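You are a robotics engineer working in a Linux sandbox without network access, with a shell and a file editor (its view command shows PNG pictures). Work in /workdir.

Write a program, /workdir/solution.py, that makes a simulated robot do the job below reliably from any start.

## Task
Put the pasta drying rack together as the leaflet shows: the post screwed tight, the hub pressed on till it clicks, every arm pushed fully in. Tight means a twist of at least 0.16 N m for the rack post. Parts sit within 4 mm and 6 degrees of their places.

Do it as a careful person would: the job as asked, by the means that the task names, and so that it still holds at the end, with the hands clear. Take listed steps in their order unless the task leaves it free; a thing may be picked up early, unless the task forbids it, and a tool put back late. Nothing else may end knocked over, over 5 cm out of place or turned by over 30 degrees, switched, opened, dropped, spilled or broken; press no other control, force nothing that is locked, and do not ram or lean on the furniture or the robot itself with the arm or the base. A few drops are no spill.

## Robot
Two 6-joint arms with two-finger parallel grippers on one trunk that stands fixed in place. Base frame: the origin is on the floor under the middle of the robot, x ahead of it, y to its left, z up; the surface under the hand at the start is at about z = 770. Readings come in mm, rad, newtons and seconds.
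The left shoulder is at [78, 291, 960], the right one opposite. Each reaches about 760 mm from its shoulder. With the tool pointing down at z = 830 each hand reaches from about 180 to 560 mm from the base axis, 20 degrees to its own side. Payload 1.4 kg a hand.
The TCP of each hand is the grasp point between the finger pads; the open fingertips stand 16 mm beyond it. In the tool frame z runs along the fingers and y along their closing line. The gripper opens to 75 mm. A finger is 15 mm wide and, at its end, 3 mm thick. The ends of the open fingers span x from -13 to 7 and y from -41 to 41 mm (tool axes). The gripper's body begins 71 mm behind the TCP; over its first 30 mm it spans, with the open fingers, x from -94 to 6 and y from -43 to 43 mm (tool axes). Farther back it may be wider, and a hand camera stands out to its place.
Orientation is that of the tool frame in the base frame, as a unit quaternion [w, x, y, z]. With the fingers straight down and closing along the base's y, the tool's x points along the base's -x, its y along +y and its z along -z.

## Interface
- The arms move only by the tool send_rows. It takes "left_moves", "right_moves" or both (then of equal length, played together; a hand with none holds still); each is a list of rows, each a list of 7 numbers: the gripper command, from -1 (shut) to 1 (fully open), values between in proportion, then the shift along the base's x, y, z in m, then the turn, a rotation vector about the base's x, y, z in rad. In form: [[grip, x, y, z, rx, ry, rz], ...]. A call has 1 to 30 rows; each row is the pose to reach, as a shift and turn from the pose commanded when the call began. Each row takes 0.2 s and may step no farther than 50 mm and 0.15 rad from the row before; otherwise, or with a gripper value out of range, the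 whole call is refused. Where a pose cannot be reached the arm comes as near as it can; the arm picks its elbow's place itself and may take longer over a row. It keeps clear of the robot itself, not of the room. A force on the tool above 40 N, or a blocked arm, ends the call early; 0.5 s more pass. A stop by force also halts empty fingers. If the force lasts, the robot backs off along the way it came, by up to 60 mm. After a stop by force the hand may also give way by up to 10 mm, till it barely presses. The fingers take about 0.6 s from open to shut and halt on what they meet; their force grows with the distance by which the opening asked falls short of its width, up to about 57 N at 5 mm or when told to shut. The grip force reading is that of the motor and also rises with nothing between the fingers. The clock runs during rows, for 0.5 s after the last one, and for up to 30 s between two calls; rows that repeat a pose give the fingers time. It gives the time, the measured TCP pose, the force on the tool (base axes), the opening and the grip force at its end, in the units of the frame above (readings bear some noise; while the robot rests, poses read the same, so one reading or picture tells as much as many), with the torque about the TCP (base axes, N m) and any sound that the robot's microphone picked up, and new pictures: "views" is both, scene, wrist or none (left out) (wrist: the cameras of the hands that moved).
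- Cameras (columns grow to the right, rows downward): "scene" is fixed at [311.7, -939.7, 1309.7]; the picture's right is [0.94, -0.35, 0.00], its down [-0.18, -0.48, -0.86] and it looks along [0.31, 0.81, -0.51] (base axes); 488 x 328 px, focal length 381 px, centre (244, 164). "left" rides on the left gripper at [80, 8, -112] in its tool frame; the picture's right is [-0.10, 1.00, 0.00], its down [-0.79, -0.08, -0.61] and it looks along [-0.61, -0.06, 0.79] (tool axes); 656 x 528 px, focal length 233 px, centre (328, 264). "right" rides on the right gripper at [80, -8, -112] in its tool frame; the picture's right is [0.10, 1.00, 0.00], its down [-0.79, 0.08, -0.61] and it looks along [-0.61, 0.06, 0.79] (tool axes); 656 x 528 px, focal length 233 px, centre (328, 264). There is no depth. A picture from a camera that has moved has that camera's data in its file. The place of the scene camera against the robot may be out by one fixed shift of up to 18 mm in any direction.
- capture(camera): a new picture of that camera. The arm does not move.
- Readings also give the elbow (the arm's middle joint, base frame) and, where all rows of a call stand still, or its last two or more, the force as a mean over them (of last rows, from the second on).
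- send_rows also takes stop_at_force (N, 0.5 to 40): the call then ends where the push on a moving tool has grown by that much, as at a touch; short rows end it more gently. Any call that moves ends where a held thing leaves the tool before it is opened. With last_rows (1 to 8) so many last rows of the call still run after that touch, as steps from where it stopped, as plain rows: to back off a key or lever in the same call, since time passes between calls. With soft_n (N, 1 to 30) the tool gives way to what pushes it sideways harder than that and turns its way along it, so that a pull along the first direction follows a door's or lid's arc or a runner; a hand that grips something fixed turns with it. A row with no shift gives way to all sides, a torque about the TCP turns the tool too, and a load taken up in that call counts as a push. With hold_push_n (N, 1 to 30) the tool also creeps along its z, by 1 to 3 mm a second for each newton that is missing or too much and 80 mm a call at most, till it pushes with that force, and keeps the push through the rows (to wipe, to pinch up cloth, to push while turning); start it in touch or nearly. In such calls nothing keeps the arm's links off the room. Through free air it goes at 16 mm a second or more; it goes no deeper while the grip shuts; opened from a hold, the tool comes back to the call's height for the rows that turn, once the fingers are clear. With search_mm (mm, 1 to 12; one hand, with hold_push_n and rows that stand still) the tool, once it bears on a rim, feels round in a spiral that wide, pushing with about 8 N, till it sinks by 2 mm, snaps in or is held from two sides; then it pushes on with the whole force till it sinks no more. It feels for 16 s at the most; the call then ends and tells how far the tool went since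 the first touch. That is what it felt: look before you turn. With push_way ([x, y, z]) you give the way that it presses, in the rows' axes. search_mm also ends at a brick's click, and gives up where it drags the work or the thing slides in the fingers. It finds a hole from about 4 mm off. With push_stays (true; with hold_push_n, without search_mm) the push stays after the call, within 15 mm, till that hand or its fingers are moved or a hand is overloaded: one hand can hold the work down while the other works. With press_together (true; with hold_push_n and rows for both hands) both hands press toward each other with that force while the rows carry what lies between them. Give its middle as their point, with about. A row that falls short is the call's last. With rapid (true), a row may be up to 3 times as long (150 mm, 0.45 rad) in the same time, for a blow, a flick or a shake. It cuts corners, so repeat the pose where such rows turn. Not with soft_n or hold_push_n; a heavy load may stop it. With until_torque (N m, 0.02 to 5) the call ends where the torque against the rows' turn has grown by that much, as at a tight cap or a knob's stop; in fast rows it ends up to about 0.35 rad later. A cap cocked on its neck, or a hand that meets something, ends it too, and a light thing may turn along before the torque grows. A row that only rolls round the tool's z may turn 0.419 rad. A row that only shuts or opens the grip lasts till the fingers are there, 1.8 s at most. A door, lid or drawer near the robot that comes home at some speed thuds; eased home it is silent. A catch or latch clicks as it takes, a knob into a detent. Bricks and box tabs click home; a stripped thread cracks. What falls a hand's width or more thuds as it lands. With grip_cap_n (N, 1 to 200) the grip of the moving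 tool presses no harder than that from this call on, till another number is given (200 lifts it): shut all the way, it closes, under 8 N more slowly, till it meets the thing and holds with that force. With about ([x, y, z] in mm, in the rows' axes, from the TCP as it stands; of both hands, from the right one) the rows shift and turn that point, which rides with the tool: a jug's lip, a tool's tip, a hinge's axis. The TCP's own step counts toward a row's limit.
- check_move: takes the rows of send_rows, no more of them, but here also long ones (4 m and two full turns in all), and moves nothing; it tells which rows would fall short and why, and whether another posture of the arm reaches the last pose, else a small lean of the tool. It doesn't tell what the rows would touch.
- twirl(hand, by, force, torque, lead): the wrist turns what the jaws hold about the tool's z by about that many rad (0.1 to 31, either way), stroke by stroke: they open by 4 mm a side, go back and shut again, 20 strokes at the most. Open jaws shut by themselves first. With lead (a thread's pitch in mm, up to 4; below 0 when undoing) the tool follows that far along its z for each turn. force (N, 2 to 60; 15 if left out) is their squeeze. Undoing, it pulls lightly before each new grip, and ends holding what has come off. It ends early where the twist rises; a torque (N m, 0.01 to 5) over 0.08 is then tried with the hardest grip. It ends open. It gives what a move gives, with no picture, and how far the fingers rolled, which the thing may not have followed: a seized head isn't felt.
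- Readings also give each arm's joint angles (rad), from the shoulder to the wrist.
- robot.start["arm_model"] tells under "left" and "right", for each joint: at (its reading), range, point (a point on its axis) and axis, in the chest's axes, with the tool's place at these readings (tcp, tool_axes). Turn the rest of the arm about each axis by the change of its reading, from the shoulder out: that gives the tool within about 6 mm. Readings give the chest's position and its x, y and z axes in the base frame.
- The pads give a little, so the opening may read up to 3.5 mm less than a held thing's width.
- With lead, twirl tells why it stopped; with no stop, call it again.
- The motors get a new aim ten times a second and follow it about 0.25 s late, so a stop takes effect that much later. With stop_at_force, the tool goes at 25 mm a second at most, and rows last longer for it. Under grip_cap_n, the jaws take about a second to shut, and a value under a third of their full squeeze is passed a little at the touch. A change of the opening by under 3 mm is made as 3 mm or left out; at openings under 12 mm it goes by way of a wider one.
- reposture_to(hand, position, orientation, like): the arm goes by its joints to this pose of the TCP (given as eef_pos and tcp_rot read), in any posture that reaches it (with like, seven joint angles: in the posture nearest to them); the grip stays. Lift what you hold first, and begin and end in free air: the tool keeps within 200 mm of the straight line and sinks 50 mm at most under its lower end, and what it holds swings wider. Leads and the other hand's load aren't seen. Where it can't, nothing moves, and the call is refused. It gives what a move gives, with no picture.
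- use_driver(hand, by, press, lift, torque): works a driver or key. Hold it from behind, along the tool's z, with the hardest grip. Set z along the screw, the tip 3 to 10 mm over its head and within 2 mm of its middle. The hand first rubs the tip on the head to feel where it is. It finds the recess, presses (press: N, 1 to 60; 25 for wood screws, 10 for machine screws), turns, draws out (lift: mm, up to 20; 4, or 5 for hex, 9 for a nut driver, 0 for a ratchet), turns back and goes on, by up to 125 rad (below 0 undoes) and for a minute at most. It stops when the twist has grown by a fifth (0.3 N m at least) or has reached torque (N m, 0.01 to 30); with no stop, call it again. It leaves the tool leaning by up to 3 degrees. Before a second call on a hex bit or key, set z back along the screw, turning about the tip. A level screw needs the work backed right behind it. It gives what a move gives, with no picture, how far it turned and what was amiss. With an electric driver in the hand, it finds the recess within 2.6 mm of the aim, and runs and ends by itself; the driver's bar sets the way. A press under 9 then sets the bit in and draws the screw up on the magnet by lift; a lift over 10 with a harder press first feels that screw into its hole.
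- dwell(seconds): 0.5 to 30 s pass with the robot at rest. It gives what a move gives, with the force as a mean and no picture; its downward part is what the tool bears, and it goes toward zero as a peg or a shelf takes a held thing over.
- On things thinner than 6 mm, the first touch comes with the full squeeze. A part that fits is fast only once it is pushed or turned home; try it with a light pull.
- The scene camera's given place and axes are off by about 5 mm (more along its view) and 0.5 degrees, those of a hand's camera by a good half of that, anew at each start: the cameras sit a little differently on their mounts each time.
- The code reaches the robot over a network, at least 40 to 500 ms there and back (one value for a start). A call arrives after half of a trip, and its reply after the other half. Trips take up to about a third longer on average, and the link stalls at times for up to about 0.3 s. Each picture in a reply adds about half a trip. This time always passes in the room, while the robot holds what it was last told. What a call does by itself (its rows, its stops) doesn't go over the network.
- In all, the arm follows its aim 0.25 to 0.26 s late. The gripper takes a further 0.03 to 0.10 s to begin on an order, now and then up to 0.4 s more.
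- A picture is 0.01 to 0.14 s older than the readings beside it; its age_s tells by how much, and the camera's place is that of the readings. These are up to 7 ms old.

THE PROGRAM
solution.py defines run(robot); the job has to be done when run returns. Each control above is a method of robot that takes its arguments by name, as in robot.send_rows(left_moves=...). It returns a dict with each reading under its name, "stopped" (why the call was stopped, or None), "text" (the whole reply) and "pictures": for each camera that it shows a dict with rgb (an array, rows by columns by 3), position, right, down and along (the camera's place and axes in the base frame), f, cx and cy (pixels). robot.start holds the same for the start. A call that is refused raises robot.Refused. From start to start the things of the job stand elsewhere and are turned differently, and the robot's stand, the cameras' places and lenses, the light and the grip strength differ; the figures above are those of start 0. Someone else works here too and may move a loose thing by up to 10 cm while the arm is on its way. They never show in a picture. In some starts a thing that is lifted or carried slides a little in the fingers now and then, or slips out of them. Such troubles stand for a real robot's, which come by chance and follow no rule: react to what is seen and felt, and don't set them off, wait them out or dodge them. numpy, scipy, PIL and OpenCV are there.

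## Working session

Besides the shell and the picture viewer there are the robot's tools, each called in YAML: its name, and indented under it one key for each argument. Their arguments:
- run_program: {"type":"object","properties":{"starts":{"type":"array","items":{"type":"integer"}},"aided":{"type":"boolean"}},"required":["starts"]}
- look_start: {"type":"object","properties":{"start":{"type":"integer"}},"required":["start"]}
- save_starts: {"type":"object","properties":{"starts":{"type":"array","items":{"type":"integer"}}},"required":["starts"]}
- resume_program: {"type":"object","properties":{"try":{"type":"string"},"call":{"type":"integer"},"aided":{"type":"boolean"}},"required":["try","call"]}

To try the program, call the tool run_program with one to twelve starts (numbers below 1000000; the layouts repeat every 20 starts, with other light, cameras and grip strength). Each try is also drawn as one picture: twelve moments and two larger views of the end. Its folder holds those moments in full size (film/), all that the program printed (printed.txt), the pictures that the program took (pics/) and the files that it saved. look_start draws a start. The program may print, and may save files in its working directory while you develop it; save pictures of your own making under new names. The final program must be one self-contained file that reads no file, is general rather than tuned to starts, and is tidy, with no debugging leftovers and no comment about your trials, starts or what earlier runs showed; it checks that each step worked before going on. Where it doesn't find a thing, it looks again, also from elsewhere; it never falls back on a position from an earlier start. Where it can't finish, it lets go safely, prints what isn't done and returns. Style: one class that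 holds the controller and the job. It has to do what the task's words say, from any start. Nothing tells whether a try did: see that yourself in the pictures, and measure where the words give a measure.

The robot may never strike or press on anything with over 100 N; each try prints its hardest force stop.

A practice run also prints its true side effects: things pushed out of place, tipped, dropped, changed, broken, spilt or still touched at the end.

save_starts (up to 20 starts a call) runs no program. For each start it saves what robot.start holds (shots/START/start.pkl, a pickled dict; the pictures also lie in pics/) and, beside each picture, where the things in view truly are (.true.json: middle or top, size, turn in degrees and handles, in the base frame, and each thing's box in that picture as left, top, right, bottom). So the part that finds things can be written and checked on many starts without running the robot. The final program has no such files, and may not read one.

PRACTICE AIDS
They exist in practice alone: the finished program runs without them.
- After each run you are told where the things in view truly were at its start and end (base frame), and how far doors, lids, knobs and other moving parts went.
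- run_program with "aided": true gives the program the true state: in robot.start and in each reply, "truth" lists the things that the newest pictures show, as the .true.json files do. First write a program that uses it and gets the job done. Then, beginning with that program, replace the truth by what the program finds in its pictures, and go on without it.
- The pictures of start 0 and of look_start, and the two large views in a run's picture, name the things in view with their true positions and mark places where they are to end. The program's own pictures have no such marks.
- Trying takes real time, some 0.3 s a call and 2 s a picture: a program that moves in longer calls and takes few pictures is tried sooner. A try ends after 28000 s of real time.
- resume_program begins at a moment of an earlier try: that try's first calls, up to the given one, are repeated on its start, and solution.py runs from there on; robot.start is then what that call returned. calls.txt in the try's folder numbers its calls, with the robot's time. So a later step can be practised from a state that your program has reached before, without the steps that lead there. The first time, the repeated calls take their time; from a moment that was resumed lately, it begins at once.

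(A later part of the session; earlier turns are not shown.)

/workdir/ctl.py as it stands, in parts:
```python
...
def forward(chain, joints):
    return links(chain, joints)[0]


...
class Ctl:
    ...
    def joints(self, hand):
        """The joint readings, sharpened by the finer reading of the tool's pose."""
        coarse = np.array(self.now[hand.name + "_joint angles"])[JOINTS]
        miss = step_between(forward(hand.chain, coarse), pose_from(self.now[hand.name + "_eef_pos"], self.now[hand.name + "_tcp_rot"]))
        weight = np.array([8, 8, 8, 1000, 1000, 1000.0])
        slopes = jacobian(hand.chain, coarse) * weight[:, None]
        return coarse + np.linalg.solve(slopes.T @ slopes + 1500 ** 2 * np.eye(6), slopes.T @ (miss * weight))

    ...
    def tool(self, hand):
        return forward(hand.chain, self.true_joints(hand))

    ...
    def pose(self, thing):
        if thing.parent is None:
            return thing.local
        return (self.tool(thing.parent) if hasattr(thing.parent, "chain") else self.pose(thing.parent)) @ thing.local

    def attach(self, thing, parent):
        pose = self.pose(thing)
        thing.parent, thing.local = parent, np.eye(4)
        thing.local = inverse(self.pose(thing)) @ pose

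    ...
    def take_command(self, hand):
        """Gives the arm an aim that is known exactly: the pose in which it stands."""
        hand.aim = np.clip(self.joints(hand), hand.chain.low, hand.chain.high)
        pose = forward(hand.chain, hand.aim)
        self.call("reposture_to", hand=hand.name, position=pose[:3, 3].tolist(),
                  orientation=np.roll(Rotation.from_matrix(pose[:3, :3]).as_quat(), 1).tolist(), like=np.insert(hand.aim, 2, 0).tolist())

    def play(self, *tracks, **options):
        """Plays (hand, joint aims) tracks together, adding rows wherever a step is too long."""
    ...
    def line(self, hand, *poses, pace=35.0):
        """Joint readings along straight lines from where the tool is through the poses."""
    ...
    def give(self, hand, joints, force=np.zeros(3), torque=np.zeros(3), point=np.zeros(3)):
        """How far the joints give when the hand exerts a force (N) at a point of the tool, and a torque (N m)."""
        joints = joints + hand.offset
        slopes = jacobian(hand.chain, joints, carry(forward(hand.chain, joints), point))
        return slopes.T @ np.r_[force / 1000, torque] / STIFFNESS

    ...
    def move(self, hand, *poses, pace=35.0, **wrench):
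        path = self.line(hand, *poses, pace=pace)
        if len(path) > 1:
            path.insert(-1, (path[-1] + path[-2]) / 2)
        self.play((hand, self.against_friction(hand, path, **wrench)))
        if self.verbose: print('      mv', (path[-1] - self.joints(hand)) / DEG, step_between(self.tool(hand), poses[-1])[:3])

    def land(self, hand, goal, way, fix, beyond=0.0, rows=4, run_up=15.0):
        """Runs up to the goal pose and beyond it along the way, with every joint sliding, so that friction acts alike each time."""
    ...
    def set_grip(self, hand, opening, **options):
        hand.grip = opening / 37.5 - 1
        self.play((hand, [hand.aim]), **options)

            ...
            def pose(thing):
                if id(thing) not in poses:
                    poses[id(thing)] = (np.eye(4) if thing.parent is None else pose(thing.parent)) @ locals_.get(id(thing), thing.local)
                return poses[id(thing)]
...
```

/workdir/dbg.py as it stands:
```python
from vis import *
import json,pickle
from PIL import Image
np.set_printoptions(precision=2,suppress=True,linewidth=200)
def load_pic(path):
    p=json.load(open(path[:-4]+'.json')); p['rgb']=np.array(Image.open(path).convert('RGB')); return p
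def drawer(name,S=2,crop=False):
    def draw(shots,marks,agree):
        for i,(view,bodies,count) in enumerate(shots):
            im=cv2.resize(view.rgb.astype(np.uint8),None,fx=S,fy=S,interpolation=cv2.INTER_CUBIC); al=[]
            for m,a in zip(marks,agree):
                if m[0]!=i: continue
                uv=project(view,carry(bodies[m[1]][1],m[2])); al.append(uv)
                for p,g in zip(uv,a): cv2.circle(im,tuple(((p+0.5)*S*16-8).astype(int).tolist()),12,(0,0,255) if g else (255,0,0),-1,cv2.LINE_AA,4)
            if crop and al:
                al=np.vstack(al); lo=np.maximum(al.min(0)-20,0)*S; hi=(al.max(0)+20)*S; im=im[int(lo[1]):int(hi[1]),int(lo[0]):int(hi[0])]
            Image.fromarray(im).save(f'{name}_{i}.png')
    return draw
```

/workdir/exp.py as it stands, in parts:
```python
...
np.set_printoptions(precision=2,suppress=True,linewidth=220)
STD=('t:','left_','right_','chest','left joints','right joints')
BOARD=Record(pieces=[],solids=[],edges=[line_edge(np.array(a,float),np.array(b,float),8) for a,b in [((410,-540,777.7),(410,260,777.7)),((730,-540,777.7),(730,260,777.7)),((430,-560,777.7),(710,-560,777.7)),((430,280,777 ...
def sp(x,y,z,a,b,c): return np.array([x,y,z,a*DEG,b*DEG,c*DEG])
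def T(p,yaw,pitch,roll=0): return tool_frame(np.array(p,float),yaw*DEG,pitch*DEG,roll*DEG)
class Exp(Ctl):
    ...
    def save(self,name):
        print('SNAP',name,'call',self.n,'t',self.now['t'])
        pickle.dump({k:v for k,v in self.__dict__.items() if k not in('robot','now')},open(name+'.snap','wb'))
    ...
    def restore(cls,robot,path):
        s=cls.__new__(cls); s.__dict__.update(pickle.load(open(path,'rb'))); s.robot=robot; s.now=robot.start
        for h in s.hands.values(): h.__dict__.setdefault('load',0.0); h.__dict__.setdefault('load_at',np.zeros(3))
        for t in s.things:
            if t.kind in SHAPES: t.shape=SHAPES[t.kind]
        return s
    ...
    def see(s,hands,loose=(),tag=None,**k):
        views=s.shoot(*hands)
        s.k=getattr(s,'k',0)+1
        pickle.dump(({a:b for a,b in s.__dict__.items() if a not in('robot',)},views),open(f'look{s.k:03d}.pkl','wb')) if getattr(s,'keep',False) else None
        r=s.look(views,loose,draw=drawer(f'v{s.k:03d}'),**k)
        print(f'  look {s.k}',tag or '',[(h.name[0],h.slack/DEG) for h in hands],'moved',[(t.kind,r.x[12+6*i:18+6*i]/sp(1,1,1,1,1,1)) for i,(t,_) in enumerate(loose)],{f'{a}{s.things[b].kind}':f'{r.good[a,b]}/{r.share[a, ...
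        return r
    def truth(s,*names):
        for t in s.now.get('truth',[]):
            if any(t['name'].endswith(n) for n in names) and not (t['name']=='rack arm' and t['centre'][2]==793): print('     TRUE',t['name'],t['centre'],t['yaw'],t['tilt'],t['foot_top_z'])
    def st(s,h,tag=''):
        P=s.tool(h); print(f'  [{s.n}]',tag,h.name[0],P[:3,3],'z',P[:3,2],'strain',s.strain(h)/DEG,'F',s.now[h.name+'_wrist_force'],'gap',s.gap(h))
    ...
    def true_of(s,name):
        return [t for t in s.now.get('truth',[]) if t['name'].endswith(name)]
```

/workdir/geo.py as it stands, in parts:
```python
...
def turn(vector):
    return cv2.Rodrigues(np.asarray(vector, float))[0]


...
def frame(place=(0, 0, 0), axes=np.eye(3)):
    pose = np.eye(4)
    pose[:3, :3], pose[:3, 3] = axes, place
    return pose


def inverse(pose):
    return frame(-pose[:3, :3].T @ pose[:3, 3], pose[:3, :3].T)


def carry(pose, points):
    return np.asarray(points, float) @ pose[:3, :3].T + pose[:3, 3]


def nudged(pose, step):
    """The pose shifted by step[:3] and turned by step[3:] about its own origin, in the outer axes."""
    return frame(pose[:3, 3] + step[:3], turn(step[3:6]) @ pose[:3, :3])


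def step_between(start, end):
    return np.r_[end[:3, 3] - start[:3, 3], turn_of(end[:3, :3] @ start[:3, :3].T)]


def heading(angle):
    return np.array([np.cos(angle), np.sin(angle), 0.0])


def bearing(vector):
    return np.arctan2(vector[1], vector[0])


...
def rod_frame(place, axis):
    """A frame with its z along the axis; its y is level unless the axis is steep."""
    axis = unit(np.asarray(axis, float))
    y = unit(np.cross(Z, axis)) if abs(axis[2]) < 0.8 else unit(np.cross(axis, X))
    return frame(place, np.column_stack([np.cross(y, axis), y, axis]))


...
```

```bash
cd /workdir; cut -c1-430 runs/019_start0/printed.txt | head -32
```

```text
  look 1  [('r', array([ 0.53, -0.18,  0.  ,  0.3 ,  0.46,  0.08])), ('l', array([ 0.  ,  0.17, -0.51,  0.64,  0.08, -0.34]))] moved [('hub', array([-0.47, -0.38, -0.42,  0.82, -0.41, -0.56])), ('foot', array([-0.79,  0.34, -0.  ,  0.  , -0.  , -0.  ]))] {'0post': '61/1.0', '0hub': '143/0.7', '1foot': '78/1.0', '1post': '170/1.0', '1hub': '163/0.8'}
   hub [-1.83  2.67 48.63] [-0.02  0.01  1.  ] [ 540.21 -134.66 1012.8 ]
     TRUE rack post [541.0, -135.0, 907.0] 76.0 0 [799.0, 1014.0]
     TRUE rack hub [538.0, -132.0, 1089.0] -112.0 1 [1061.0, 1117.0]
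  [159]  r [ 535.28 -132.7  1101.35] z [ 0.8   0.34 -0.5 ] strain [-0.02 -0.79 -0.42 -1.03 -0.05  0.  ] F [0.2, -0.5, -0.5] gap 26.4
[ 0.01  0.03 -0.32  0.67  0.   -0.08]
  look 2  [('r', array([ 0.37, -0.25,  0.02,  0.23,  0.3 , -0.07])), ('l', array([-0.  ,  0.08, -0.39,  0.56,  0.1 , -0.38]))] moved [('hub', array([-0.08, -0.03,  0.17,  0.05, -0.01, -0.04])), ('foot', array([-0.1,  0.1, -0. ,  0. ,  0. ,  0. ]))] {'0post': '77/1.0', '0hub': '138/0.7', '1foot': '76/1.0', '1post': '172/1.0', '1hub': '170/0.8'}
   hub [ 2.03 -0.54 14.64] [-0.01 -0.    1.  ] [ 540.1  -134.56 1012.8 ]
     TRUE rack post [541.0, -135.0, 907.0] 76.0 0 [799.0, 1014.0]
     TRUE rack hub [543.0, -135.0, 1055.0] -112.0 0 [1027.0, 1083.0]
  [161]  r [ 539.26 -136.25 1067.4 ] z [ 0.79  0.34 -0.5 ] strain [ 0.45  0.9   0.07 -1.69  0.8   0.67] F [0.5, -0.6, 2.3] gap 26.4
[-0.05  0.17  0.29 -0.31 -0.11  0.1 ]
  look 3  [('r', array([ 0.38, -0.26,  0.15,  0.04,  0.36, -0.04])), ('l', array([-0.03,  0.09, -0.39,  0.58,  0.01, -0.36]))] moved [('hub', array([-0.1 , -0.01,  0.07, -0.03, -0.02,  0.03])), ('foot', array([ 0.06,  0.15, -0.  ,  0.  ,  0.  ,  0.  ]))] {'0post': '65/0.9', '0hub': '141/0.7', '1foot': '76/1.0', '1post': '178/1.0', '1hub': '141/0.6'}
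   hub [-0.07 -0.15  6.21] [-0.  0.  1.] [ 540.17 -134.41 1012.8 ]
     TRUE rack post [541.0, -135.0, 907.0] 76.0 0 [799.0, 1014.0]
     TRUE rack hub [541.0, -135.0, 1047.0] -112.0 0 [1019.0, 1074.0]
  [163]  r [ 537.35 -135.6  1058.94] z [ 0.79  0.34 -0.51] strain [ 0.41  1.07  0.4  -2.09  0.68  0.74] F [-0.1, 0.2, 1.7] gap 26.4
SNAP above call 163 t 363.7
[-0.16  0.13  0.65 -0.22 -0.39  0.04]
  look 4  [('r', array([ 0.43, -0.31,  0.29, -0.1 ,  0.44,  0.09])), ('l', array([-0.07,  0.03, -0.37,  0.64, -0.02, -0.43]))] moved [('hub', array([-0.09,  0.17, -0.28, -0.38,  0.93, -0.36])), ('foot', array([ 0.17,  0.37, -0.  ,  0.  ,  0.  , -0.  ]))] {'0post': '59/0.9', '0hub': '110/0.6', '1foot': '75/1.0', '1post': '165/1.0', '1hub': '136/0.6'}
   hub [ 0.95  0.54 -1.61] [0.   0.01 1.  ] [ 540.33 -134.04 1012.8 ]
     TRUE rack post [541.0, -135.0, 907.0] 76.0 0 [799.0, 1014.0]
     TRUE rack hub [542.0, -134.0, 1039.0] -111.0 1 [1010.0, 1068.0]
  [165]  r [ 538.48 -134.65 1050.88] z [ 0.8   0.34 -0.5 ] strain [ 0.28  1.12  0.92 -2.13  0.36  0.76] F [-0.8, -0.7, 3.3] gap 26.4
[-0.09 -0.39  0.74 -0.67 -0.17  0.14]
  look 5  [('r', array([ 0.41, -0.31,  0.22, -0.  ,  0.4 ,  0.01])), ('l', array([-0.06,  0.06, -0.44,  0.69, -0.05, -0.39]))] moved [('hub', array([ 0.16,  0.05, -0.13, -0.18,  0.47, -0.13])), ('foot', array([-0.01, -0.03, -0.  ,  0.  ,  0.  , -0.  ]))] {'0post': '57/1.0', '0hub': '103/0.6', '1foot': '75/1.0', '1post': '159/1.0', '1hub': '145/0.7'}
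   hub [ 0.38  0.14 -7.03] [0.01 0.01 1.  ] [ 540.33 -134.07 1012.8 ]
     TRUE rack post [541.0, -135.0, 907.0] 76.0 0 [799.0, 1014.0]
     TRUE rack hub [542.0, -134.0, 1033.0] -112.0 1 [1004.0, 1062.0]
  [167]  r [ 538.17 -135.11 1045.54] z [ 0.8   0.34 -0.5 ] strain [ 0.35  0.61  0.93 -2.56  0.57  0.83] F [0.6, -0.5, 1.6] gap 26.4
SNAP in call 167 t 376.1
0 [  0.57  -0.18 -11.44] [0.01 0.01 1.  ]
```

```bash
cd /workdir
cat > solution.py <<'EOF'
import sys; sys.path.insert(0,'/workdir')
from exp import *
import time
def run(robot):
    s=Exp.restore(robot,'/workdir/runs/019_start0/in.snap'); R,L=s.right,s.left; s.keep=False; s.k=0; s.verbose=False; s.strict=False
    top=lambda:carry(s.pose(s.post),[0,0,TENON_TOP])
    def lag(): 
        d=step_between(forward(R.chain,s.joints(R)),forward(R.chain,R.aim)); print('   lag',np.linalg.norm(d[:3]),np.linalg.norm(d[3:]),d[:3]); s.st(R)
    q=s.line(R,nudged(s.tool(R),np.r_[0,0,-6,0,0,0]))[-1]; R.load=0
    for f in (6,11,12.5,14,15.5,17):
        s.play((R,[q+s.give(R,q,-Z*f,point=s.hub.local[:3,3])]*2)); P=s.pose(s.hub); print(f,P[:3,3]-top(),P[:3,2]); lag()
        if s.now['stopped'] or 'click' in s.now['text']: break
    if s.now['stopped']: s.take_command(R)
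    else: s.play((R,[s.joints(R)]*2))
    s.st(R); s.see([R,L],[(s.hub,sp(.5,.5,1,1,1,1))]); print(s.pose(s.hub)[:3,3]-top()); s.truth('hub')
    s.attach(s.hub,s.post); s.set_grip(R,60); 
    k=carry(s.pose(s.hub),[0,0,KNOB_TOP])
    s.move(R,T(k+[-10,-3,35],19,40),T(k+[-6,-2,30],19,56)); s.set_grip(R,0)
    tip=np.array([2,0,16.]); G=T([0,0,0],19,56); G[:3,3]=k-G[:3,:3]@tip
    s.move(R,nudged(G,np.r_[0,0,5,0,0,0])); s.see([R,L],[(s.hub,sp(.5,.5,1,1,1,1))]); s.save('overknob')
    q=s.line(R,G)[-1]
    for f in (3,8,13,16,19,22,25):
        s.play((R,[q+s.give(R,q,-Z*f,point=tip)]*2)); print(f,carry(s.tool(R),tip)-k); lag()
        if s.now['stopped'] or 'click' in s.now['text']: break
    if s.now['stopped']: s.take_command(R)
    else: s.play((R,[s.joints(R)]*2))
    s.move(R,nudged(G,np.r_[0,0,25,0,0,0])); s.see([R,L],[(s.hub,sp(.5,.5,1,1,1,1))]); print(s.pose(s.hub)[:3,3]-top()); s.truth('hub'); s.save('pressed')
EOF
```

```text
(no output)
```

resume_program:
  try: "019_start0"
  call: 167
  aided: true

```text
start 0: the program crashed; ended at 407 s after 19 calls; force stops 0; side effects: pasta hub is still touched; picture: runs/020_start0/film.png
truly, at the start (base frame, mm): rack arm middle [520.0, 109.0, 793.0], turned -90.0 degrees; rack arm middle [520.0, -391.0, 793.0], turned -90.0 degrees; rack arm middle [520.0, 154.0, 793.0], turned -90.0 degrees; rack arm middle [520.0, -436.0, 793.0], turned -90.0 degrees; rack arm middle [520.0, 199.0, 793.0], turned -90.0 degrees; rack arm middle [520.0, -481.0, 793.0], turned -90.0 degrees; rack arm middle [520.0, 244.0, 793.0], turned -90.0 degrees; rack arm middle [520.0, -526.0, 793.0], turned -90.0 degrees; rack post middle [553.0, -327.0, 801.0], turned -90.0 degrees; rack hub middle [510.0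, 32.0, 806.0], turned -90.0 degrees
truly, at the end (base frame, mm): rack arm middle [520.0, 110.0, 793.0], turned -90.0 degrees; rack arm middle [520.0, -390.0, 793.0], turned -90.0 degrees; rack arm middle [520.0, 155.0, 793.0], turned -90.0 degrees; rack arm middle [520.0, -435.0, 793.0], turned -90.0 degrees; rack arm middle [520.0, 200.0, 793.0], turned -90.0 degrees; rack arm middle [520.0, -480.0, 793.0], turned -90.0 degrees; rack arm middle [520.0, 245.0, 793.0], turned -90.0 degrees; rack arm middle [520.0, -525.0, 793.0], turned -90.0 degrees; rack post middle [541.0, -135.0, 907.0], turned 76.0 degrees; rack hub middle [541.0, -135.0, 1027.0], turned -111.0 degrees; pasta rack foot middle [541.0, -135.0, 796.0], turned 54.0 degrees; green work board middle [570.0, -140.0, 783.0], turned -90.0 degrees; pasta rack leaflet middle [892.0, -106.0, 903.0], turned -90.0 degrees
o far: 1']
8 [-20.9   -7.02 -26.27]
   lag 14.135399385783307 0.02911889568420344 [  2.62   0.55 -13.88]
  [180]  r [ 514.91 -142.69 1042.75] z [ 0.42  0.14 -0.9 ] strain [-0.02  1.76 -0.06 -0.04  0.01 -0.18] F [0.8, -0.1, 5.4] gap 0.0
  [181] t=400.2 send_rows None ['stops so far: 1']
13 [-21.22  -6.69 -27.07]
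   lag 36.49529104208185 0.12496209153391673 [ -8.99  -4.05 -35.14]
  [181]  r [ 514.64 -142.33 1041.96] z [ 0.42  0.14 -0.9 ] strain [-0.08  3.24  1.46  2.46  0.01 -0.16] F [-3.9, -1.0, 6.3] gap 0.0
  [182] t=401.4 send_rows None ['stops so far: 1']
16 [-21.67  -6.72 -27.7 ]
   lag 49.970749535772185 0.17757567429770454 [-16.23  -6.76 -46.78]
  [182]  r [ 514.3  -142.32 1041.38] z [ 0.41  0.14 -0.9 ] strain [-0.1   3.6   3.35  3.22  0.02 -0.17] F [-8.1, -2.3, 6.1] gap 0.0
  [183] t=402.6 send_rows None ['heard: snap', 'stops so far: 1']
19 [-23.98  -7.96 -30.27]
   lag 60.66539754993278 0.22146021252268305 [-22.14  -8.44 -55.85]
  [183]  r [ 512.22 -143.48 1038.89] z [ 0.4   0.14 -0.91] strain [-0.06  4.3   4.31  4.08  0.04 -0.1 ] F [-4.4, -1.1, 10.9] gap 0.0
  [184] t=403.9 send_rows None ['stops so far: 1']
22 [-25.34  -8.45 -31.74]
   lag 72.35026421851893 0.27467550332161333 [-29.21 -10.97 -65.28]
  [184]  r [ 510.95 -143.91 1037.46] z [ 0.39  0.13 -0.91] strain [-0.09  5.49  4.5   5.75 -0.03 -0.08] F [1.4, 0.2, 18.2] gap 0.0
  [185] t=405.1 send_rows None ['stops so far: 1']
25 [-25.62  -8.92 -32.22]
   lag 82.77757460075966 0.3087874056516391 [-32.26 -11.72 -75.33]
  [185]  r [ 510.71 -144.36 1036.99] z [ 0.39  0.13 -0.91] strain [-0.05  6.44  5.31  5.94 -0.01 -0.11] F [-2.3, -1.3, 18.6] gap 0.0
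  [186] t=406.6 send_rows None ['stops so far: 1']
Traceback (most recent call last):
  File "solution.py", line 27, in run
    s.move(R,nudged(G,np.r_[0,0,25,0,0,0])); s.see([R,L],[(s.hub,sp(.5,.5,1,1,1,1))]); print(s.pose(s.hub)[:3,3]-top()); s.truth('hub'); s.save('pressed')
    ~~~~~~^^^^^^^^^^^^^^^^^^^^^^^^^^^^^^^^^
  File "/workdir/ctl.py", line 170, in move
    path = self.line(hand, *poses, pace=pace)
  File "/workdir/ctl.py", line 146, in line
    raise RuntimeError(f'UNREACHABLE {hand.name} {miss} {joints} {pose[:3, 3]}')
RuntimeError: UNREACHABLE right 9.395106518468626 [0.33 0.91 0.36 1.51 1.57 0.  ] [ 533.97 -136.31 1093.19]
```

```bash
cd /workdir; cut -c1-230 runs/020_start0/printed.txt | head -36
```

```text
6 [ -0.75  -1.39 -13.63] [0.02 0.01 1.  ]
   lag 52.52292234973424 0.1597427495172337 [-20.58  -6.17 -47.93]
  [168]  r [ 537.48 -136.47 1038.96] z [ 0.79  0.34 -0.51] strain [0.15 1.96 2.4  4.78 0.3  0.09] F [2.1, 0.0, 6.6] gap 26.4
11 [ -1.98  -1.67 -16.07] [0.03 0.01 1.  ]
   lag 92.92735041234923 0.2995097194352975 [-41.63 -13.69 -81.95]
  [169]  r [ 536.38 -136.71 1036.53] z [ 0.79  0.34 -0.51] strain [0.14 3.8  3.48 9.87 0.48 0.1 ] F [1.1, -0.7, 11.7] gap 26.4
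12.5 [ -2.88  -1.22 -17.38] [0.03 0.02 1.  ]
   lag 104.12249828304711 0.338583060563016 [-48.16 -16.78 -90.78]
  [170]  r [ 535.62 -136.17 1035.24] z [ 0.79  0.34 -0.52] strain [ 0.02  4.29  3.86 11.24  0.43  0.11] F [-0.5, -1.7, 12.8] gap 26.4
  [171] t=382.0 send_rows stopped in row 2 (right hand): the arm was blocked; the commanded pose is now the measured one ['stops so far: 1', 'stopped in row 2 (right hand): the arm was blocked; the commanded pose is now the measur
14 [ -0.36  -0.78 -13.05] [0.02 0.01 1.  ]
   lag 121.21511432093821 0.39756985047937915 [ -57.74  -19.58 -104.77]
  [171]  r [ 537.57 -136.02 1039.52] z [ 0.79  0.34 -0.5 ] strain [ 0.12  4.99  4.43 13.36  0.58 -0.01] F [-1.8, -0.7, 1.6] gap 26.4
  [172] t=382.9 reposture_to None ['stops so far: 1']
  [172]  r [ 537.94 -136.34 1040.2 ] z [ 0.8   0.34 -0.5 ] strain [ 0.04  0.03  0.03  0.07 -0.    0.02] F [-0.7, -0.1, 2.2] gap 26.4
  [173] t=383.9 send_rows None ['stops so far: 1']
  look 1  [('r', array([ 0.57, -0.26,  0.16,  0.02,  0.54,  0.09])), ('l', array([-0.01,  0.05, -0.34,  0.51, -0.03, -0.38]))] moved [('hub', array([ 0.11,  0.12,  0.55, -0.29, -0.73,  0.35]))] {'0post': '56/1.0', '0hub': '109/0.6
[  0.27   0.29 -12.69]
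     TRUE rack hub [541.0, -134.0, 1028.0] -112.0 0 [1000.0, 1056.0]
  [174] t=387.5 send_rows None ['stops so far: 1']
  [175] t=390.3 send_rows None ['stops so far: 1']
  [176] t=391.7 send_rows None ['stops so far: 1']
  [177] t=393.7 send_rows None ['stops so far: 1']
  [178] t=394.6 send_rows None ['stops so far: 1']
  look 2  [('r', array([0.61, 0.  , 0.38, 0.26, 0.55, 0.22])), ('l', array([ 0.02,  0.  , -0.3 ,  0.52,  0.02, -0.39]))] moved [('hub', array([ 0.11,  0.01,  0.58, -0.22,  0.47,  0.  ]))] {'0foot': '97/1.0', '0post': '112/0.9', '0
SNAP overknob call 178 t 394.6
  [179] t=397.9 send_rows None ['stops so far: 1']
3 [-16.52  -4.89 -19.02]
   lag 10.154943918579493 0.04174302352639187 [9.38 2.38 3.07]
  [179]  r [ 518.86 -140.7  1049.83] z [ 0.45  0.15 -0.88] strain [-0.1  -0.08  0.2  -2.51 -0.04 -0.16] F [6.5, 1.9, 6.8] gap 0.0
  [180] t=399.0 send_rows None ['stops so far: 1']
8 [-20.9   -7.02 -26.27]
   lag 14.135399385783307 0.02911889568420344 [  2.62   0.55 -13.88]
  [180]  r [ 514.91 -142.69 1042.75] z [ 0.42  0.14 -0.9 ] strain [-0.02  1.76 -0.06 -0.04  0.01 -0.18] F [0.8, -0.1, 5.4] gap 0.0
  [181] t=400.2 send_rows None ['stops so far: 1']
13 [-21.22  -6.69 -27.07]
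```

```bash
cd /workdir
python3 - <<'EOF'
s=open('/workdir/exp.py').read()
s=s.replace("STD=('t:',","STD=('stops so far','t:',")
s+='''    def lag(s,h,tag=''):
        d=step_between(forward(h.chain,s.joints(h)),forward(h.chain,h.aim)); s.st(h,f'{tag} lag {np.linalg.norm(d[:3]):.0f} {np.linalg.norm(d[3:]):.2f}')
'''
open('/workdir/exp.py','w').write(s)
EOF
cat > solution.py <<'EOF'
import sys; sys.path.insert(0,'/workdir')
from exp import *
import time
def run(robot):
    s=Exp.restore(robot,'/workdir/runs/020_start0/overknob.snap'); R,L=s.right,s.left; s.keep=True; s.k=0; s.verbose=False; s.n=186
    s.take_command(R); P=s.tool(R)
    s.move(R,nudged(P,np.r_[-25,-8,20,0,0,0]),T([440,-200,1060],10,45),T([470,-391,900],0,45)); s.set_grip(R,36)
    s.hub.local=frame(Z*200,turn(Z*23*DEG))
    s.see([R,L],[(s.hub,sp(.1,.1,1,.1,.1,2)),(s.foot,sp(1,1,0,0,0,0))],widths=(10,6,3,2)); print(s.hub.local[:3,3]); s.truth('hub','post')
    a=s.arms[3]
    def grasp(): A=s.pose(a); return T(carry(A,[0,0,-20])+Z*4,bearing(A[:3,2])/DEG,45)
    s.move(R,nudged(grasp(),np.r_[0,0,25,0,0,0])); s.see([R],[(a,sp(2,2,1,.5,.5,1))],widths=(12,8,5,3,2))
    fix=np.zeros(6); short=s.land(R,nudged(grasp(),np.r_[0,0,8,0,0,0]),-Z,fix); fix+=short; s.see([R],[(a,sp(1,1,1,.5,.5,1))]); print(short/DEG)
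    short=s.land(R,grasp(),-Z,fix); print(short/DEG,step_between(s.tool(R),grasp())[:3]); s.play((R,[s.joints(R)]))
    s.set_grip(R,0); s.attach(a,R); s.see([R],[(a,sp(2,2,2,2,2,2))]); s.st(R)
    s.move(R,nudged(s.tool(R),np.r_[0,0,50,0,0,0]),T([370,-300,1000],10,45)); s.see([R],[(a,sp(2,2,2,2,2,2))]); print(a.local)
    knob=lambda:carry(s.pose(s.hub),[0,0,44])
    s.move(L,T(knob()+[-35,45,25],-52,28)); s.see([L],[(s.foot,sp(1,1,0,0,0,0))]); s.truth('hub')
    s.move(L,T(knob()+Z*3,-48,28)); s.see([L],[(s.foot,sp(1,1,0,0,0,0))]); print(s.tool(L)[:3,3]-knob()); s.set_grip(L,0); s.st(L); s.see([L,R],[(s.foot,sp(1,1,0,0,0,0))])
    s.save('ready')
    q=s.joints(L)
    for t in (0.2,0.5,0.8,1.1,1.4):
        s.play((L,[q+s.give(L,q,torque=-Z*t)]*3),views='wrist'); print(t,bearing(s.tool(L)[:3,2])/DEG); s.lag(L); s.truth('hub','post')
EOF
```

```text
(no output)
```

resume_program:
  try: "020_start0"
  call: 186
  aided: true

```text
start 0: the program ran to its end; ended at 460 s after 25 calls; force stops 0; side effects: pasta hub is still touched; pasta arm1 is still touched; picture: runs/021_start0/film.png
truly, at the start (base frame, mm): rack arm middle [520.0, 109.0, 793.0], turned -90.0 degrees; rack arm middle [520.0, -391.0, 793.0], turned -90.0 degrees; rack arm middle [520.0, 154.0, 793.0], turned -90.0 degrees; rack arm middle [520.0, -436.0, 793.0], turned -90.0 degrees; rack arm middle [520.0, 199.0, 793.0], turned -90.0 degrees; rack arm middle [520.0, -481.0, 793.0], turned -90.0 degrees; rack arm middle [520.0, 244.0, 793.0], turned -90.0 degrees; rack arm middle [520.0, -526.0, 793.0], turned -90.0 degrees; rack post middle [553.0, -327.0, 801.0], turned -90.0 degrees; rack hub middle [510.0, 32.0, 806.0], turned -90.0 degrees
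truly, at the end (base frame, mm): rack arm middle [520.0, 110.0, 793.0], turned -90.0 degrees; rack arm middle [388.0, -296.0, 1002.0], turned -80.0 degrees; rack arm middle [520.0, 155.0, 793.0], turned -90.0 degrees; rack arm middle [520.0, -435.0, 793.0], turned -90.0 degrees; rack arm middle [520.0, 200.0, 793.0], turned -90.0 degrees; rack arm middle [520.0, -480.0, 793.0], turned -90.0 degrees; rack arm middle [520.0, 245.0, 793.0], turned -90.0 degrees; rack arm middle [520.0, -525.0, 793.0], turned -90.0 degrees; rack post middle [540.0, -137.0, 907.0], turned 75.0 degrees; rack hub middle [539.0, -137.0, 1027.0], turned -113.0 degrees; pasta rack foot middle [541.0, -137.0, 797.0], turned 52.0 degrees; green work board middle [570.0, -140.0, 783.0], turned -90.0 degrees; pasta rack leaflet middle [892.0, -106.0, 903.0], turned -90.0 degrees
11.65]
 [ -0.     1.    -0.     0.1 ]
 [  0.71   0.     0.71  16.34]
 [  0.     0.     0.     1.  ]]
  look 6  [('l', array([ 0.2 , -0.12,  0.55, -0.06,  0.02, -0.4 ]))] moved [('foot', array([ 0.63, -0.42,  0.  ,  0.  ,  0.  , -0.  ]))] {'0post': '72/1.0', '0hub': '180/0.7'}
     TRUE rack hub [541.0, -135.0, 1027.0] -111.0 0 [999.0, 1054.0]
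  look 7  [('l', array([ 0.07,  0.18,  0.59, -0.08, -0.23, -0.38]))] moved [('foot', array([ 0.74, -0.41,  0.  ,  0.  ,  0.  , -0.  ]))] {'0post': '47/0.9', '0hub': '84/0.4'}
[-0.09  3.22 -2.48]
  [205]  l [ 541.02 -131.36 1039.68] z [ 0.59 -0.66 -0.48] strain [ 0.17  0.63 -1.49  0.77  0.18 -0.27] F [-9.6, 6.4, 0.0] gap 26.4
  look 8  [('l', array([ 0.24,  0.18,  0.55, -0.05, -0.07, -0.28])), ('r', array([-0.43, -0.32, -1.13,  1.25, -0.52, -0.3 ]))] moved [('foot', array([-0.06, -1.14,  0.  , -0.  ,  0.  ,  0.  ]))] {'0post': '52/1.0', '0hub': '89/0.5', '1foot': '183/1.0', '1post': '134/1.0', '1hub': '138/0.6'}
SNAP ready call 206 t 449.7
0.2 -48.254982555468764
  [207]  lag 4 0.02 l [ 539.73 -132.11 1039.82] z [ 0.59 -0.66 -0.48] strain [ 0.18  0.12 -0.2   0.07 -0.82 -0.47] F [-1.7, 1.1, -0.1] gap 26.4
     TRUE rack post [541.0, -135.0, 907.0] 76.0 0 [799.0, 1014.0]
     TRUE rack hub [541.0, -134.0, 1027.0] -111.0 0 [999.0, 1054.0]
0.5 -48.54001728335827
  [208]  lag 8 0.05 l [ 538.63 -133.53 1039.89] z [ 0.58 -0.66 -0.48] strain [ 0.27  0.1  -0.19  0.11 -2.06 -1.14] F [-3.4, 3.0, -0.7] gap 26.4
     TRUE rack post [541.0, -135.0, 907.0] 76.0 0 [799.0, 1014.0]
     TRUE rack hub [541.0, -134.0, 1027.0] -111.0 0 [999.0, 1054.0]
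0.8 -48.876541613173536
  [209]  lag 13 0.07 l [ 538.06 -134.41 1040.05] z [ 0.58 -0.66 -0.48] strain [ 0.43  0.01  0.01  0.   -3.19 -1.54] F [-5.6, 6.1, 0.8] gap 26.4
     TRUE rack post [541.0, -135.0, 907.0] 76.0 0 [799.0, 1014.0]
     TRUE rack hub [541.0, -135.0, 1027.0] -111.0 0 [999.0, 1054.0]
1.1 -49.42238245098448
  [210]  lag 18 0.09 l [ 537.56 -134.62 1040.15] z [ 0.57 -0.67 -0.47] strain [ 0.73  0.1  -0.17  0.12 -4.01 -1.97] F [-1.5, 3.5, 0.0] gap 26.4
     TRUE rack post [541.0, -135.0, 907.0] 76.0 0 [799.0, 1014.0]
     TRUE rack hub [541.0, -135.0, 1027.0] -111.0 0 [999.0, 1054.0]
1.4 -50.963200291200046
  [211]  lag 22 0.09 l [ 535.69 -136.45 1040.77] z [ 0.56 -0.69 -0.47] strain [ 1.01  0.21 -0.39  0.36 -3.96 -1.65] F [2.0, 0.3, -0.6] gap 26.4
     TRUE rack post [540.0, -136.0, 907.0] 75.0 0 [799.0, 1015.0]
     TRUE rack hub [539.0, -137.0, 1027.0] -113.0 0 [999.0, 1055.0]
```

```bash
cd /workdir; cut -c1-400 runs/021_start0/printed.txt | head -30
```

```text
  look 1  [('r', array([0.23, 0.24, 0.18, 0.02, 0.79, 0.03])), ('l', array([-0.07, -0.07, -0.09,  0.38, -0.05, -0.36]))] moved [('hub', array([-0.  ,  0.  , -0.67,  0.01, -0.  ,  1.2 ])), ('foot', array([-0.33,  0.99, -0.  , -0.  ,  0.  ,  0.  ]))] {'0foot': '25/0.2', '0post': '130/1.0', '0hub': '48/0.3', '1foot': '74/1.0', '1post': '133/1.0', '1hub': '150/0.7'}
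[ -0.     0.   199.33]
     TRUE rack post [541.0, -135.0, 907.0] 76.0 0 [799.0, 1014.0]
     TRUE rack hub [541.0, -135.0, 1027.0] -111.0 0 [999.0, 1054.0]
  look 2  [('r', array([-0.41,  0.34, -0.64,  0.3 , -0.55, -0.22]))] moved [('arm', array([-1.1 ,  0.16, -0.27, -0.  , -0.02,  0.07]))] {'0foot': '79/0.8', '0post': '68/1.0', '0hub': '11/0.3', '0arm': '113/1.0'}
  look 3  [('r', array([-0.44,  0.48, -0.93,  0.4 , -0.6 , -0.32]))] moved [('arm', array([ 0.02,  0.18, -0.04, -0.  ,  0.01,  0.12]))] {'0foot': '82/0.9', '0post': '61/1.0', '0hub': '9/0.4', '0arm': '115/1.0'}
[-0.01 -0.19 -0.07 -0.22  0.13  0.01]
[-0.14 -0.03  0.11 -0.19 -0.26 -0.17] [-0.11 -0.43  0.15]
  look 4  [('r', array([-0.33,  0.53, -0.87,  0.32, -0.5 , -0.25]))] moved [('arm', array([-0.88,  0.01, -0.39,  0.13,  0.29,  0.13]))] {'0foot': '67/0.7', '0post': '58/1.0', '0hub': '0/0.0', '0arm': '62/1.0'}
  [198]  r [ 499.06 -390.23  796.25] z [ 0.71  0.   -0.71] strain [ 0.11 -0.    0.06 -0.02  0.16  0.1 ] F [-0.6, 0.2, -0.5] gap 10.6
  look 5  [('r', array([ 0.41, -0.97, -0.86,  1.42,  0.35,  0.36]))] moved [('arm', array([ 0.3 , -0.08, -0.11,  0.08, -0.19,  0.08]))] {'0foot': '181/1.0', '0post': '134/1.0', '0hub': '148/0.6', '0arm': '67/1.0'}
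[[  0.71  -0.    -0.71 -11.65]
 [ -0.     1.    -0.     0.1 ]
 [  0.71   0.     0.71  16.34]
 [  0.     0.     0.     1.  ]]
  look 6  [('l', array([ 0.2 , -0.12,  0.55, -0.06,  0.02, -0.4 ]))] moved [('foot', array([ 0.63, -0.42,  0.  ,  0.  ,  0.  , -0.  ]))] {'0post': '72/1.0', '0hub': '180/0.7'}
     TRUE rack hub [541.0, -135.0, 1027.0] -111.0 0 [999.0, 1054.0]
  look 7  [('l', array([ 0.07,  0.18,  0.59, -0.08, -0.23, -0.38]))] moved [('foot', array([ 0.74, -0.41,  0.  ,  0.  ,  0.  , -0.  ]))] {'0post': '47/0.9', '0hub': '84/0.4'}
[-0.09  3.22 -2.48]
  [205]  l [ 541.02 -131.36 1039.68] z [ 0.59 -0.66 -0.48] strain [ 0.17  0.63 -1.49  0.77  0.18 -0.27] F [-9.6, 6.4, 0.0] gap 26.4
  look 8  [('l', array([ 0.24,  0.18,  0.55, -0.05, -0.07, -0.28])), ('r', array([-0.43, -0.32, -1.13,  1.25, -0.52, -0.3 ]))] moved [('foot', array([-0.06, -1.14,  0.  , -0.  ,  0.  ,  0.  ]))] {'0post': '52/1.0', '0hub': '89/0.5', '1foot': '183/1.0', '1post': '134/1.0', '1hub': '138/0.6'}
SNAP ready call 206 t 449.7
0.2 -48.254982555468764
  [207]  lag 4 0.02 l [ 539.73 -132.11 1039.82] z [ 0.59 -0.66 -0.48] strain [ 0.18  0.12 -0.2   0.07 -0.82 -0.47] F [-1.7, 1.1, -0.1] gap 26.4
     TRUE rack post [541.0, -135.0, 907.0] 76.0 0 [799.0, 1014.0]
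     TRUE rack hub [541.0, -134.0, 1027.0] -111.0 0 [999.0, 1054.0]
0.5 -48.54001728335827
  [208]  lag 8 0.05 l [ 538.63 -133.53 1039.89] z [ 0.58 -0.66 -0.48] strain [ 0.27  0.1  -0.19  0.11 -2.06 -1.14] F [-3.4, 3.0, -0.7] gap 26.4
     TRUE rack post [541.0, -135.0, 907.0] 76.0 0 [799.0, 1014.0]
     TRUE rack hub [541.0, -134.0, 1027.0] -111.0 0 [999.0, 1054.0]
```

```bash
cd /workdir
cat > solution.py <<'EOF'
import sys; sys.path.insert(0,'/workdir')
from exp import *
import time
def run(robot):
    s=Exp.restore(robot,'/workdir/runs/021_start0/ready.snap'); R,L=s.right,s.left; s.keep=True; s.k=0; s.verbose=False
    a=s.arms[3]; R.load=0.1
    s.play((L,[s.joints(L)]))
    hole=lambda:s.pose(s.hub)@rod_frame(heading(np.pi)*40+Z*13.65,X)
    def aim(d): return hole()@frame(Z*(d-77.5))@inverse(a.local)
    def tip(): P=inverse(hole())@s.pose(a); return f'tip {carry(P,[0,0,77.5])} tilt {P[:2,2]/DEG}'
    def look(w=1):
        s.see([R,L],[(a,w*sp(.5,.5,.5,.5,.5,.5)),(s.foot,sp(1,1,0,0,0,1))],widths=(12,8,5,3,2) if w>1 else (6,3,2)); print('   ',tip())
        print('     TRUE',[(t['centre'],t['yaw'],t['tilt']) for t in s.true_of('rack arm') if t['centre'][2]>900],[(t['centre'],t['yaw'],t['tilt']) for t in s.true_of('hub')])
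    way=hole()[:3,2]; print(way)
    s.move(R,aim(-35)); look(2); fix=np.zeros(6)
    short=s.land(R,aim(-10),way,fix); fix+=short; print(short/DEG,tip()); look()
    short=s.land(R,aim(-4),way,fix); fix+=0.5*short; print(short/DEG,tip()); look()
    s.save('before')
    for k in range(4):
        short=s.land(R,aim(-2),way,fix,beyond=10); print(short/DEG,tip()); look()
        if carry(inverse(hole())@s.pose(a),[0,0,77.5])[2]>3: break
    s.save('in')
    ql=s.joints(L); tp=carry(a.local,[0,0,77.5])
    for f in (0,2,4,6,8,10,11.5):
      for rep in range(2):
        d=carry(inverse(hole())@s.pose(a),[0,0,77.5])[2]
        q=s.line(R,aim(d+3))[-1]
        s.play((R,[q+fix+s.give(R,q,way*f,point=tp)]*2),(L,[ql+s.give(L,ql,-way*f*.8)]*2)); print(f,tip()); s.lag(R); s.lag(L)
        if 'heard' in s.now['text']: break
      if 'heard' in s.now['text']: break
    look()
    s.play((R,[s.joints(R)]*3),(L,[ql]*3)); look()
    s.save('pressed')
EOF
```

```text
(no output)
```

resume_program:
  try: "021_start0"
  call: 206
  aided: true

```text
start 0: the program ran to its end; ended at 516 s after 32 calls; force stops 0; side effects: pasta hub is still touched; pasta arm1 is still touched; picture: runs/022_start0/film.png
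truly, at the start (base frame, mm): rack arm middle [520.0, 109.0, 793.0], turned -90.0 degrees; rack arm middle [520.0, -391.0, 793.0], turned -90.0 degrees; rack arm middle [520.0, 154.0, 793.0], turned -90.0 degrees; rack arm middle [520.0, -436.0, 793.0], turned -90.0 degrees; rack arm middle [520.0, 199.0, 793.0], turned -90.0 degrees; rack arm middle [520.0, -481.0, 793.0], turned -90.0 degrees; rack arm middle [520.0, 244.0, 793.0], turned -90.0 degrees; rack arm middle [520.0, -526.0, 793.0], turned -90.0 degrees; rack post middle [553.0, -327.0, 801.0], turned -90.0 degrees; rack hub middle [510.0, 32.0, 806.0], turned -90.0 degrees
truly, at the end (base frame, mm): rack arm middle [520.0, 110.0, 793.0], turned -90.0 degrees; rack arm middle [454.0, -173.0, 1013.0], turned -67.0 degrees; rack arm middle [520.0, 155.0, 793.0], turned -90.0 degrees; rack arm middle [521.0, -435.0, 793.0], turned -90.0 degrees; rack arm middle [520.0, 200.0, 793.0], turned -90.0 degrees; rack arm middle [521.0, -480.0, 793.0], turned -90.0 degrees; rack arm middle [520.0, 245.0, 793.0], turned -90.0 degrees; rack arm middle [521.0, -525.0, 793.0], turned -90.0 degrees; rack post middle [542.0, -134.0, 907.0], turned 76.0 degrees; rack hub middle [542.0, -134.0, 1027.0], turned -110.0 degrees; pasta rack foot middle [542.0, -134.0, 796.0], turned 54.0 degrees; green work board middle [570.0, -140.0, 783.0], turned -90.0 degrees; pasta rack leaflet middle [892.0, -106.0, 903.0], turned -90.0 degrees
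 strain [ 2.3  -0.01  0.03  2.19 -4.8   1.36] F [4.0, 2.9, 0.7] gap 26.4
10 tip [-4.09 -0.97 20.25] tilt [-1.85  0.04]
  [232]  lag 56 0.19 r [ 434.94 -183.15 1016.01] z [ 0.67  0.29 -0.68] strain [ 0.59 -0.   -2.92 -8.09 -0.49 -0.04] F [-6.8, -3.7, -6.8] gap 10.6
  [232]  lag 53 0.16 l [ 534.78 -137.56 1040.53] z [ 0.58 -0.66 -0.47] strain [ 2.91 -0.03  0.06  2.73 -5.96  1.71] F [4.2, 3.4, 0.5] gap 26.4
10 tip [-3.92 -0.78 21.68] tilt [-1.32  0.1 ]
  [233]  lag 60 0.20 r [ 436.22 -182.5  1016.73] z [ 0.66  0.29 -0.69] strain [ 0.74  0.86 -3.27 -9.17 -0.32  0.11] F [-12.9, -5.6, -5.0] gap 10.6
  [233]  lag 53 0.16 l [ 534.82 -137.39 1040.46] z [ 0.58 -0.66 -0.47] strain [ 2.9   0.01 -0.02  2.76 -6.08  1.73] F [7.0, 3.2, 1.0] gap 26.4
11.5 tip [-4.35 -0.82 22.02] tilt [-1.14  0.1 ]
  [234]  lag 68 0.24 r [ 436.55 -182.4  1017.46] z [ 0.66  0.29 -0.69] strain [  0.82   1.01  -3.33 -11.22  -0.43   0.12] F [-12.9, -5.6, -3.9] gap 10.6
  [234]  lag 61 0.18 l [ 534.47 -137.7  1040.57] z [ 0.58 -0.66 -0.47] strain [ 3.37 -0.01  0.02  3.17 -7.02  1.97] F [8.8, 3.5, 1.4] gap 26.4
11.5 tip [-4.34 -0.51 22.06] tilt [-1.14  0.15]
  [235]  lag 69 0.24 r [ 436.51 -182.17 1017.46] z [ 0.66  0.29 -0.69] strain [  0.78   1.08  -3.39 -11.22  -0.44   0.16] F [-12.1, -5.7, -4.2] gap 10.6
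  [235]  lag 61 0.18 l [ 534.47 -137.7  1040.57] z [ 0.58 -0.66 -0.47] strain [ 3.37 -0.01  0.02  3.17 -7.02  1.97] F [8.9, 2.7, 1.7] gap 26.4
  look 8  [('r', array([ 0.02, -0.41, -0.19,  0.9 ,  0.18, -0.14])), ('l', array([ 0.4 ,  0.24,  0.46,  0.25,  0.25, -0.61]))] moved [('arm', array([0.11, 0.  , 0.06, 0.  , 0.47, 0.  ])), ('foot', array([ 0.05,  0.39, -0.  ,  0.  ,  0.  , -0.03]))] {'0foot': '157/1.0', '0post': '118/1.0', '0hub': '59/0.7', '0arm': '52/0.9', '1post': '0/0.0', '1hub': '41/0.2', '1arm': '43/0.8'}
    tip [-0.64 -0.96 20.79] tilt [-0.2   0.01]
     TRUE [([455.0, -173.0, 1013.0], -67.0, 90)] [([542.0, -134.0, 1027.0], -110.0, 0)]
  look 9  [('r', array([ 0.17, -0.34, -0.34,  0.53,  0.18, -0.06])), ('l', array([ 0.51,  0.18,  0.58, -0.1 ,  0.09, -0.31]))] moved [('arm', array([-0.03, -0.05, -0.03,  0.03,  0.08,  0.02])), ('foot', array([ 0.12, -0.03,  0.  ,  0.  ,  0.  , -0.03]))] {'0foot': '158/1.0', '0post': '118/1.0', '0hub': '63/0.8', '0arm': '50/0.9', '1post': '53/1.0', '1hub': '103/0.6', '1arm': '45/1.0'}
    tip [-0.69 -0.96 20.68] tilt [-0.05  0.  ]
     TRUE [([454.0, -173.0, 1013.0], -67.0, 90)] [([542.0, -134.0, 1027.0], -110.0, 0)]
SNAP pressed call 238 t 515.6
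```

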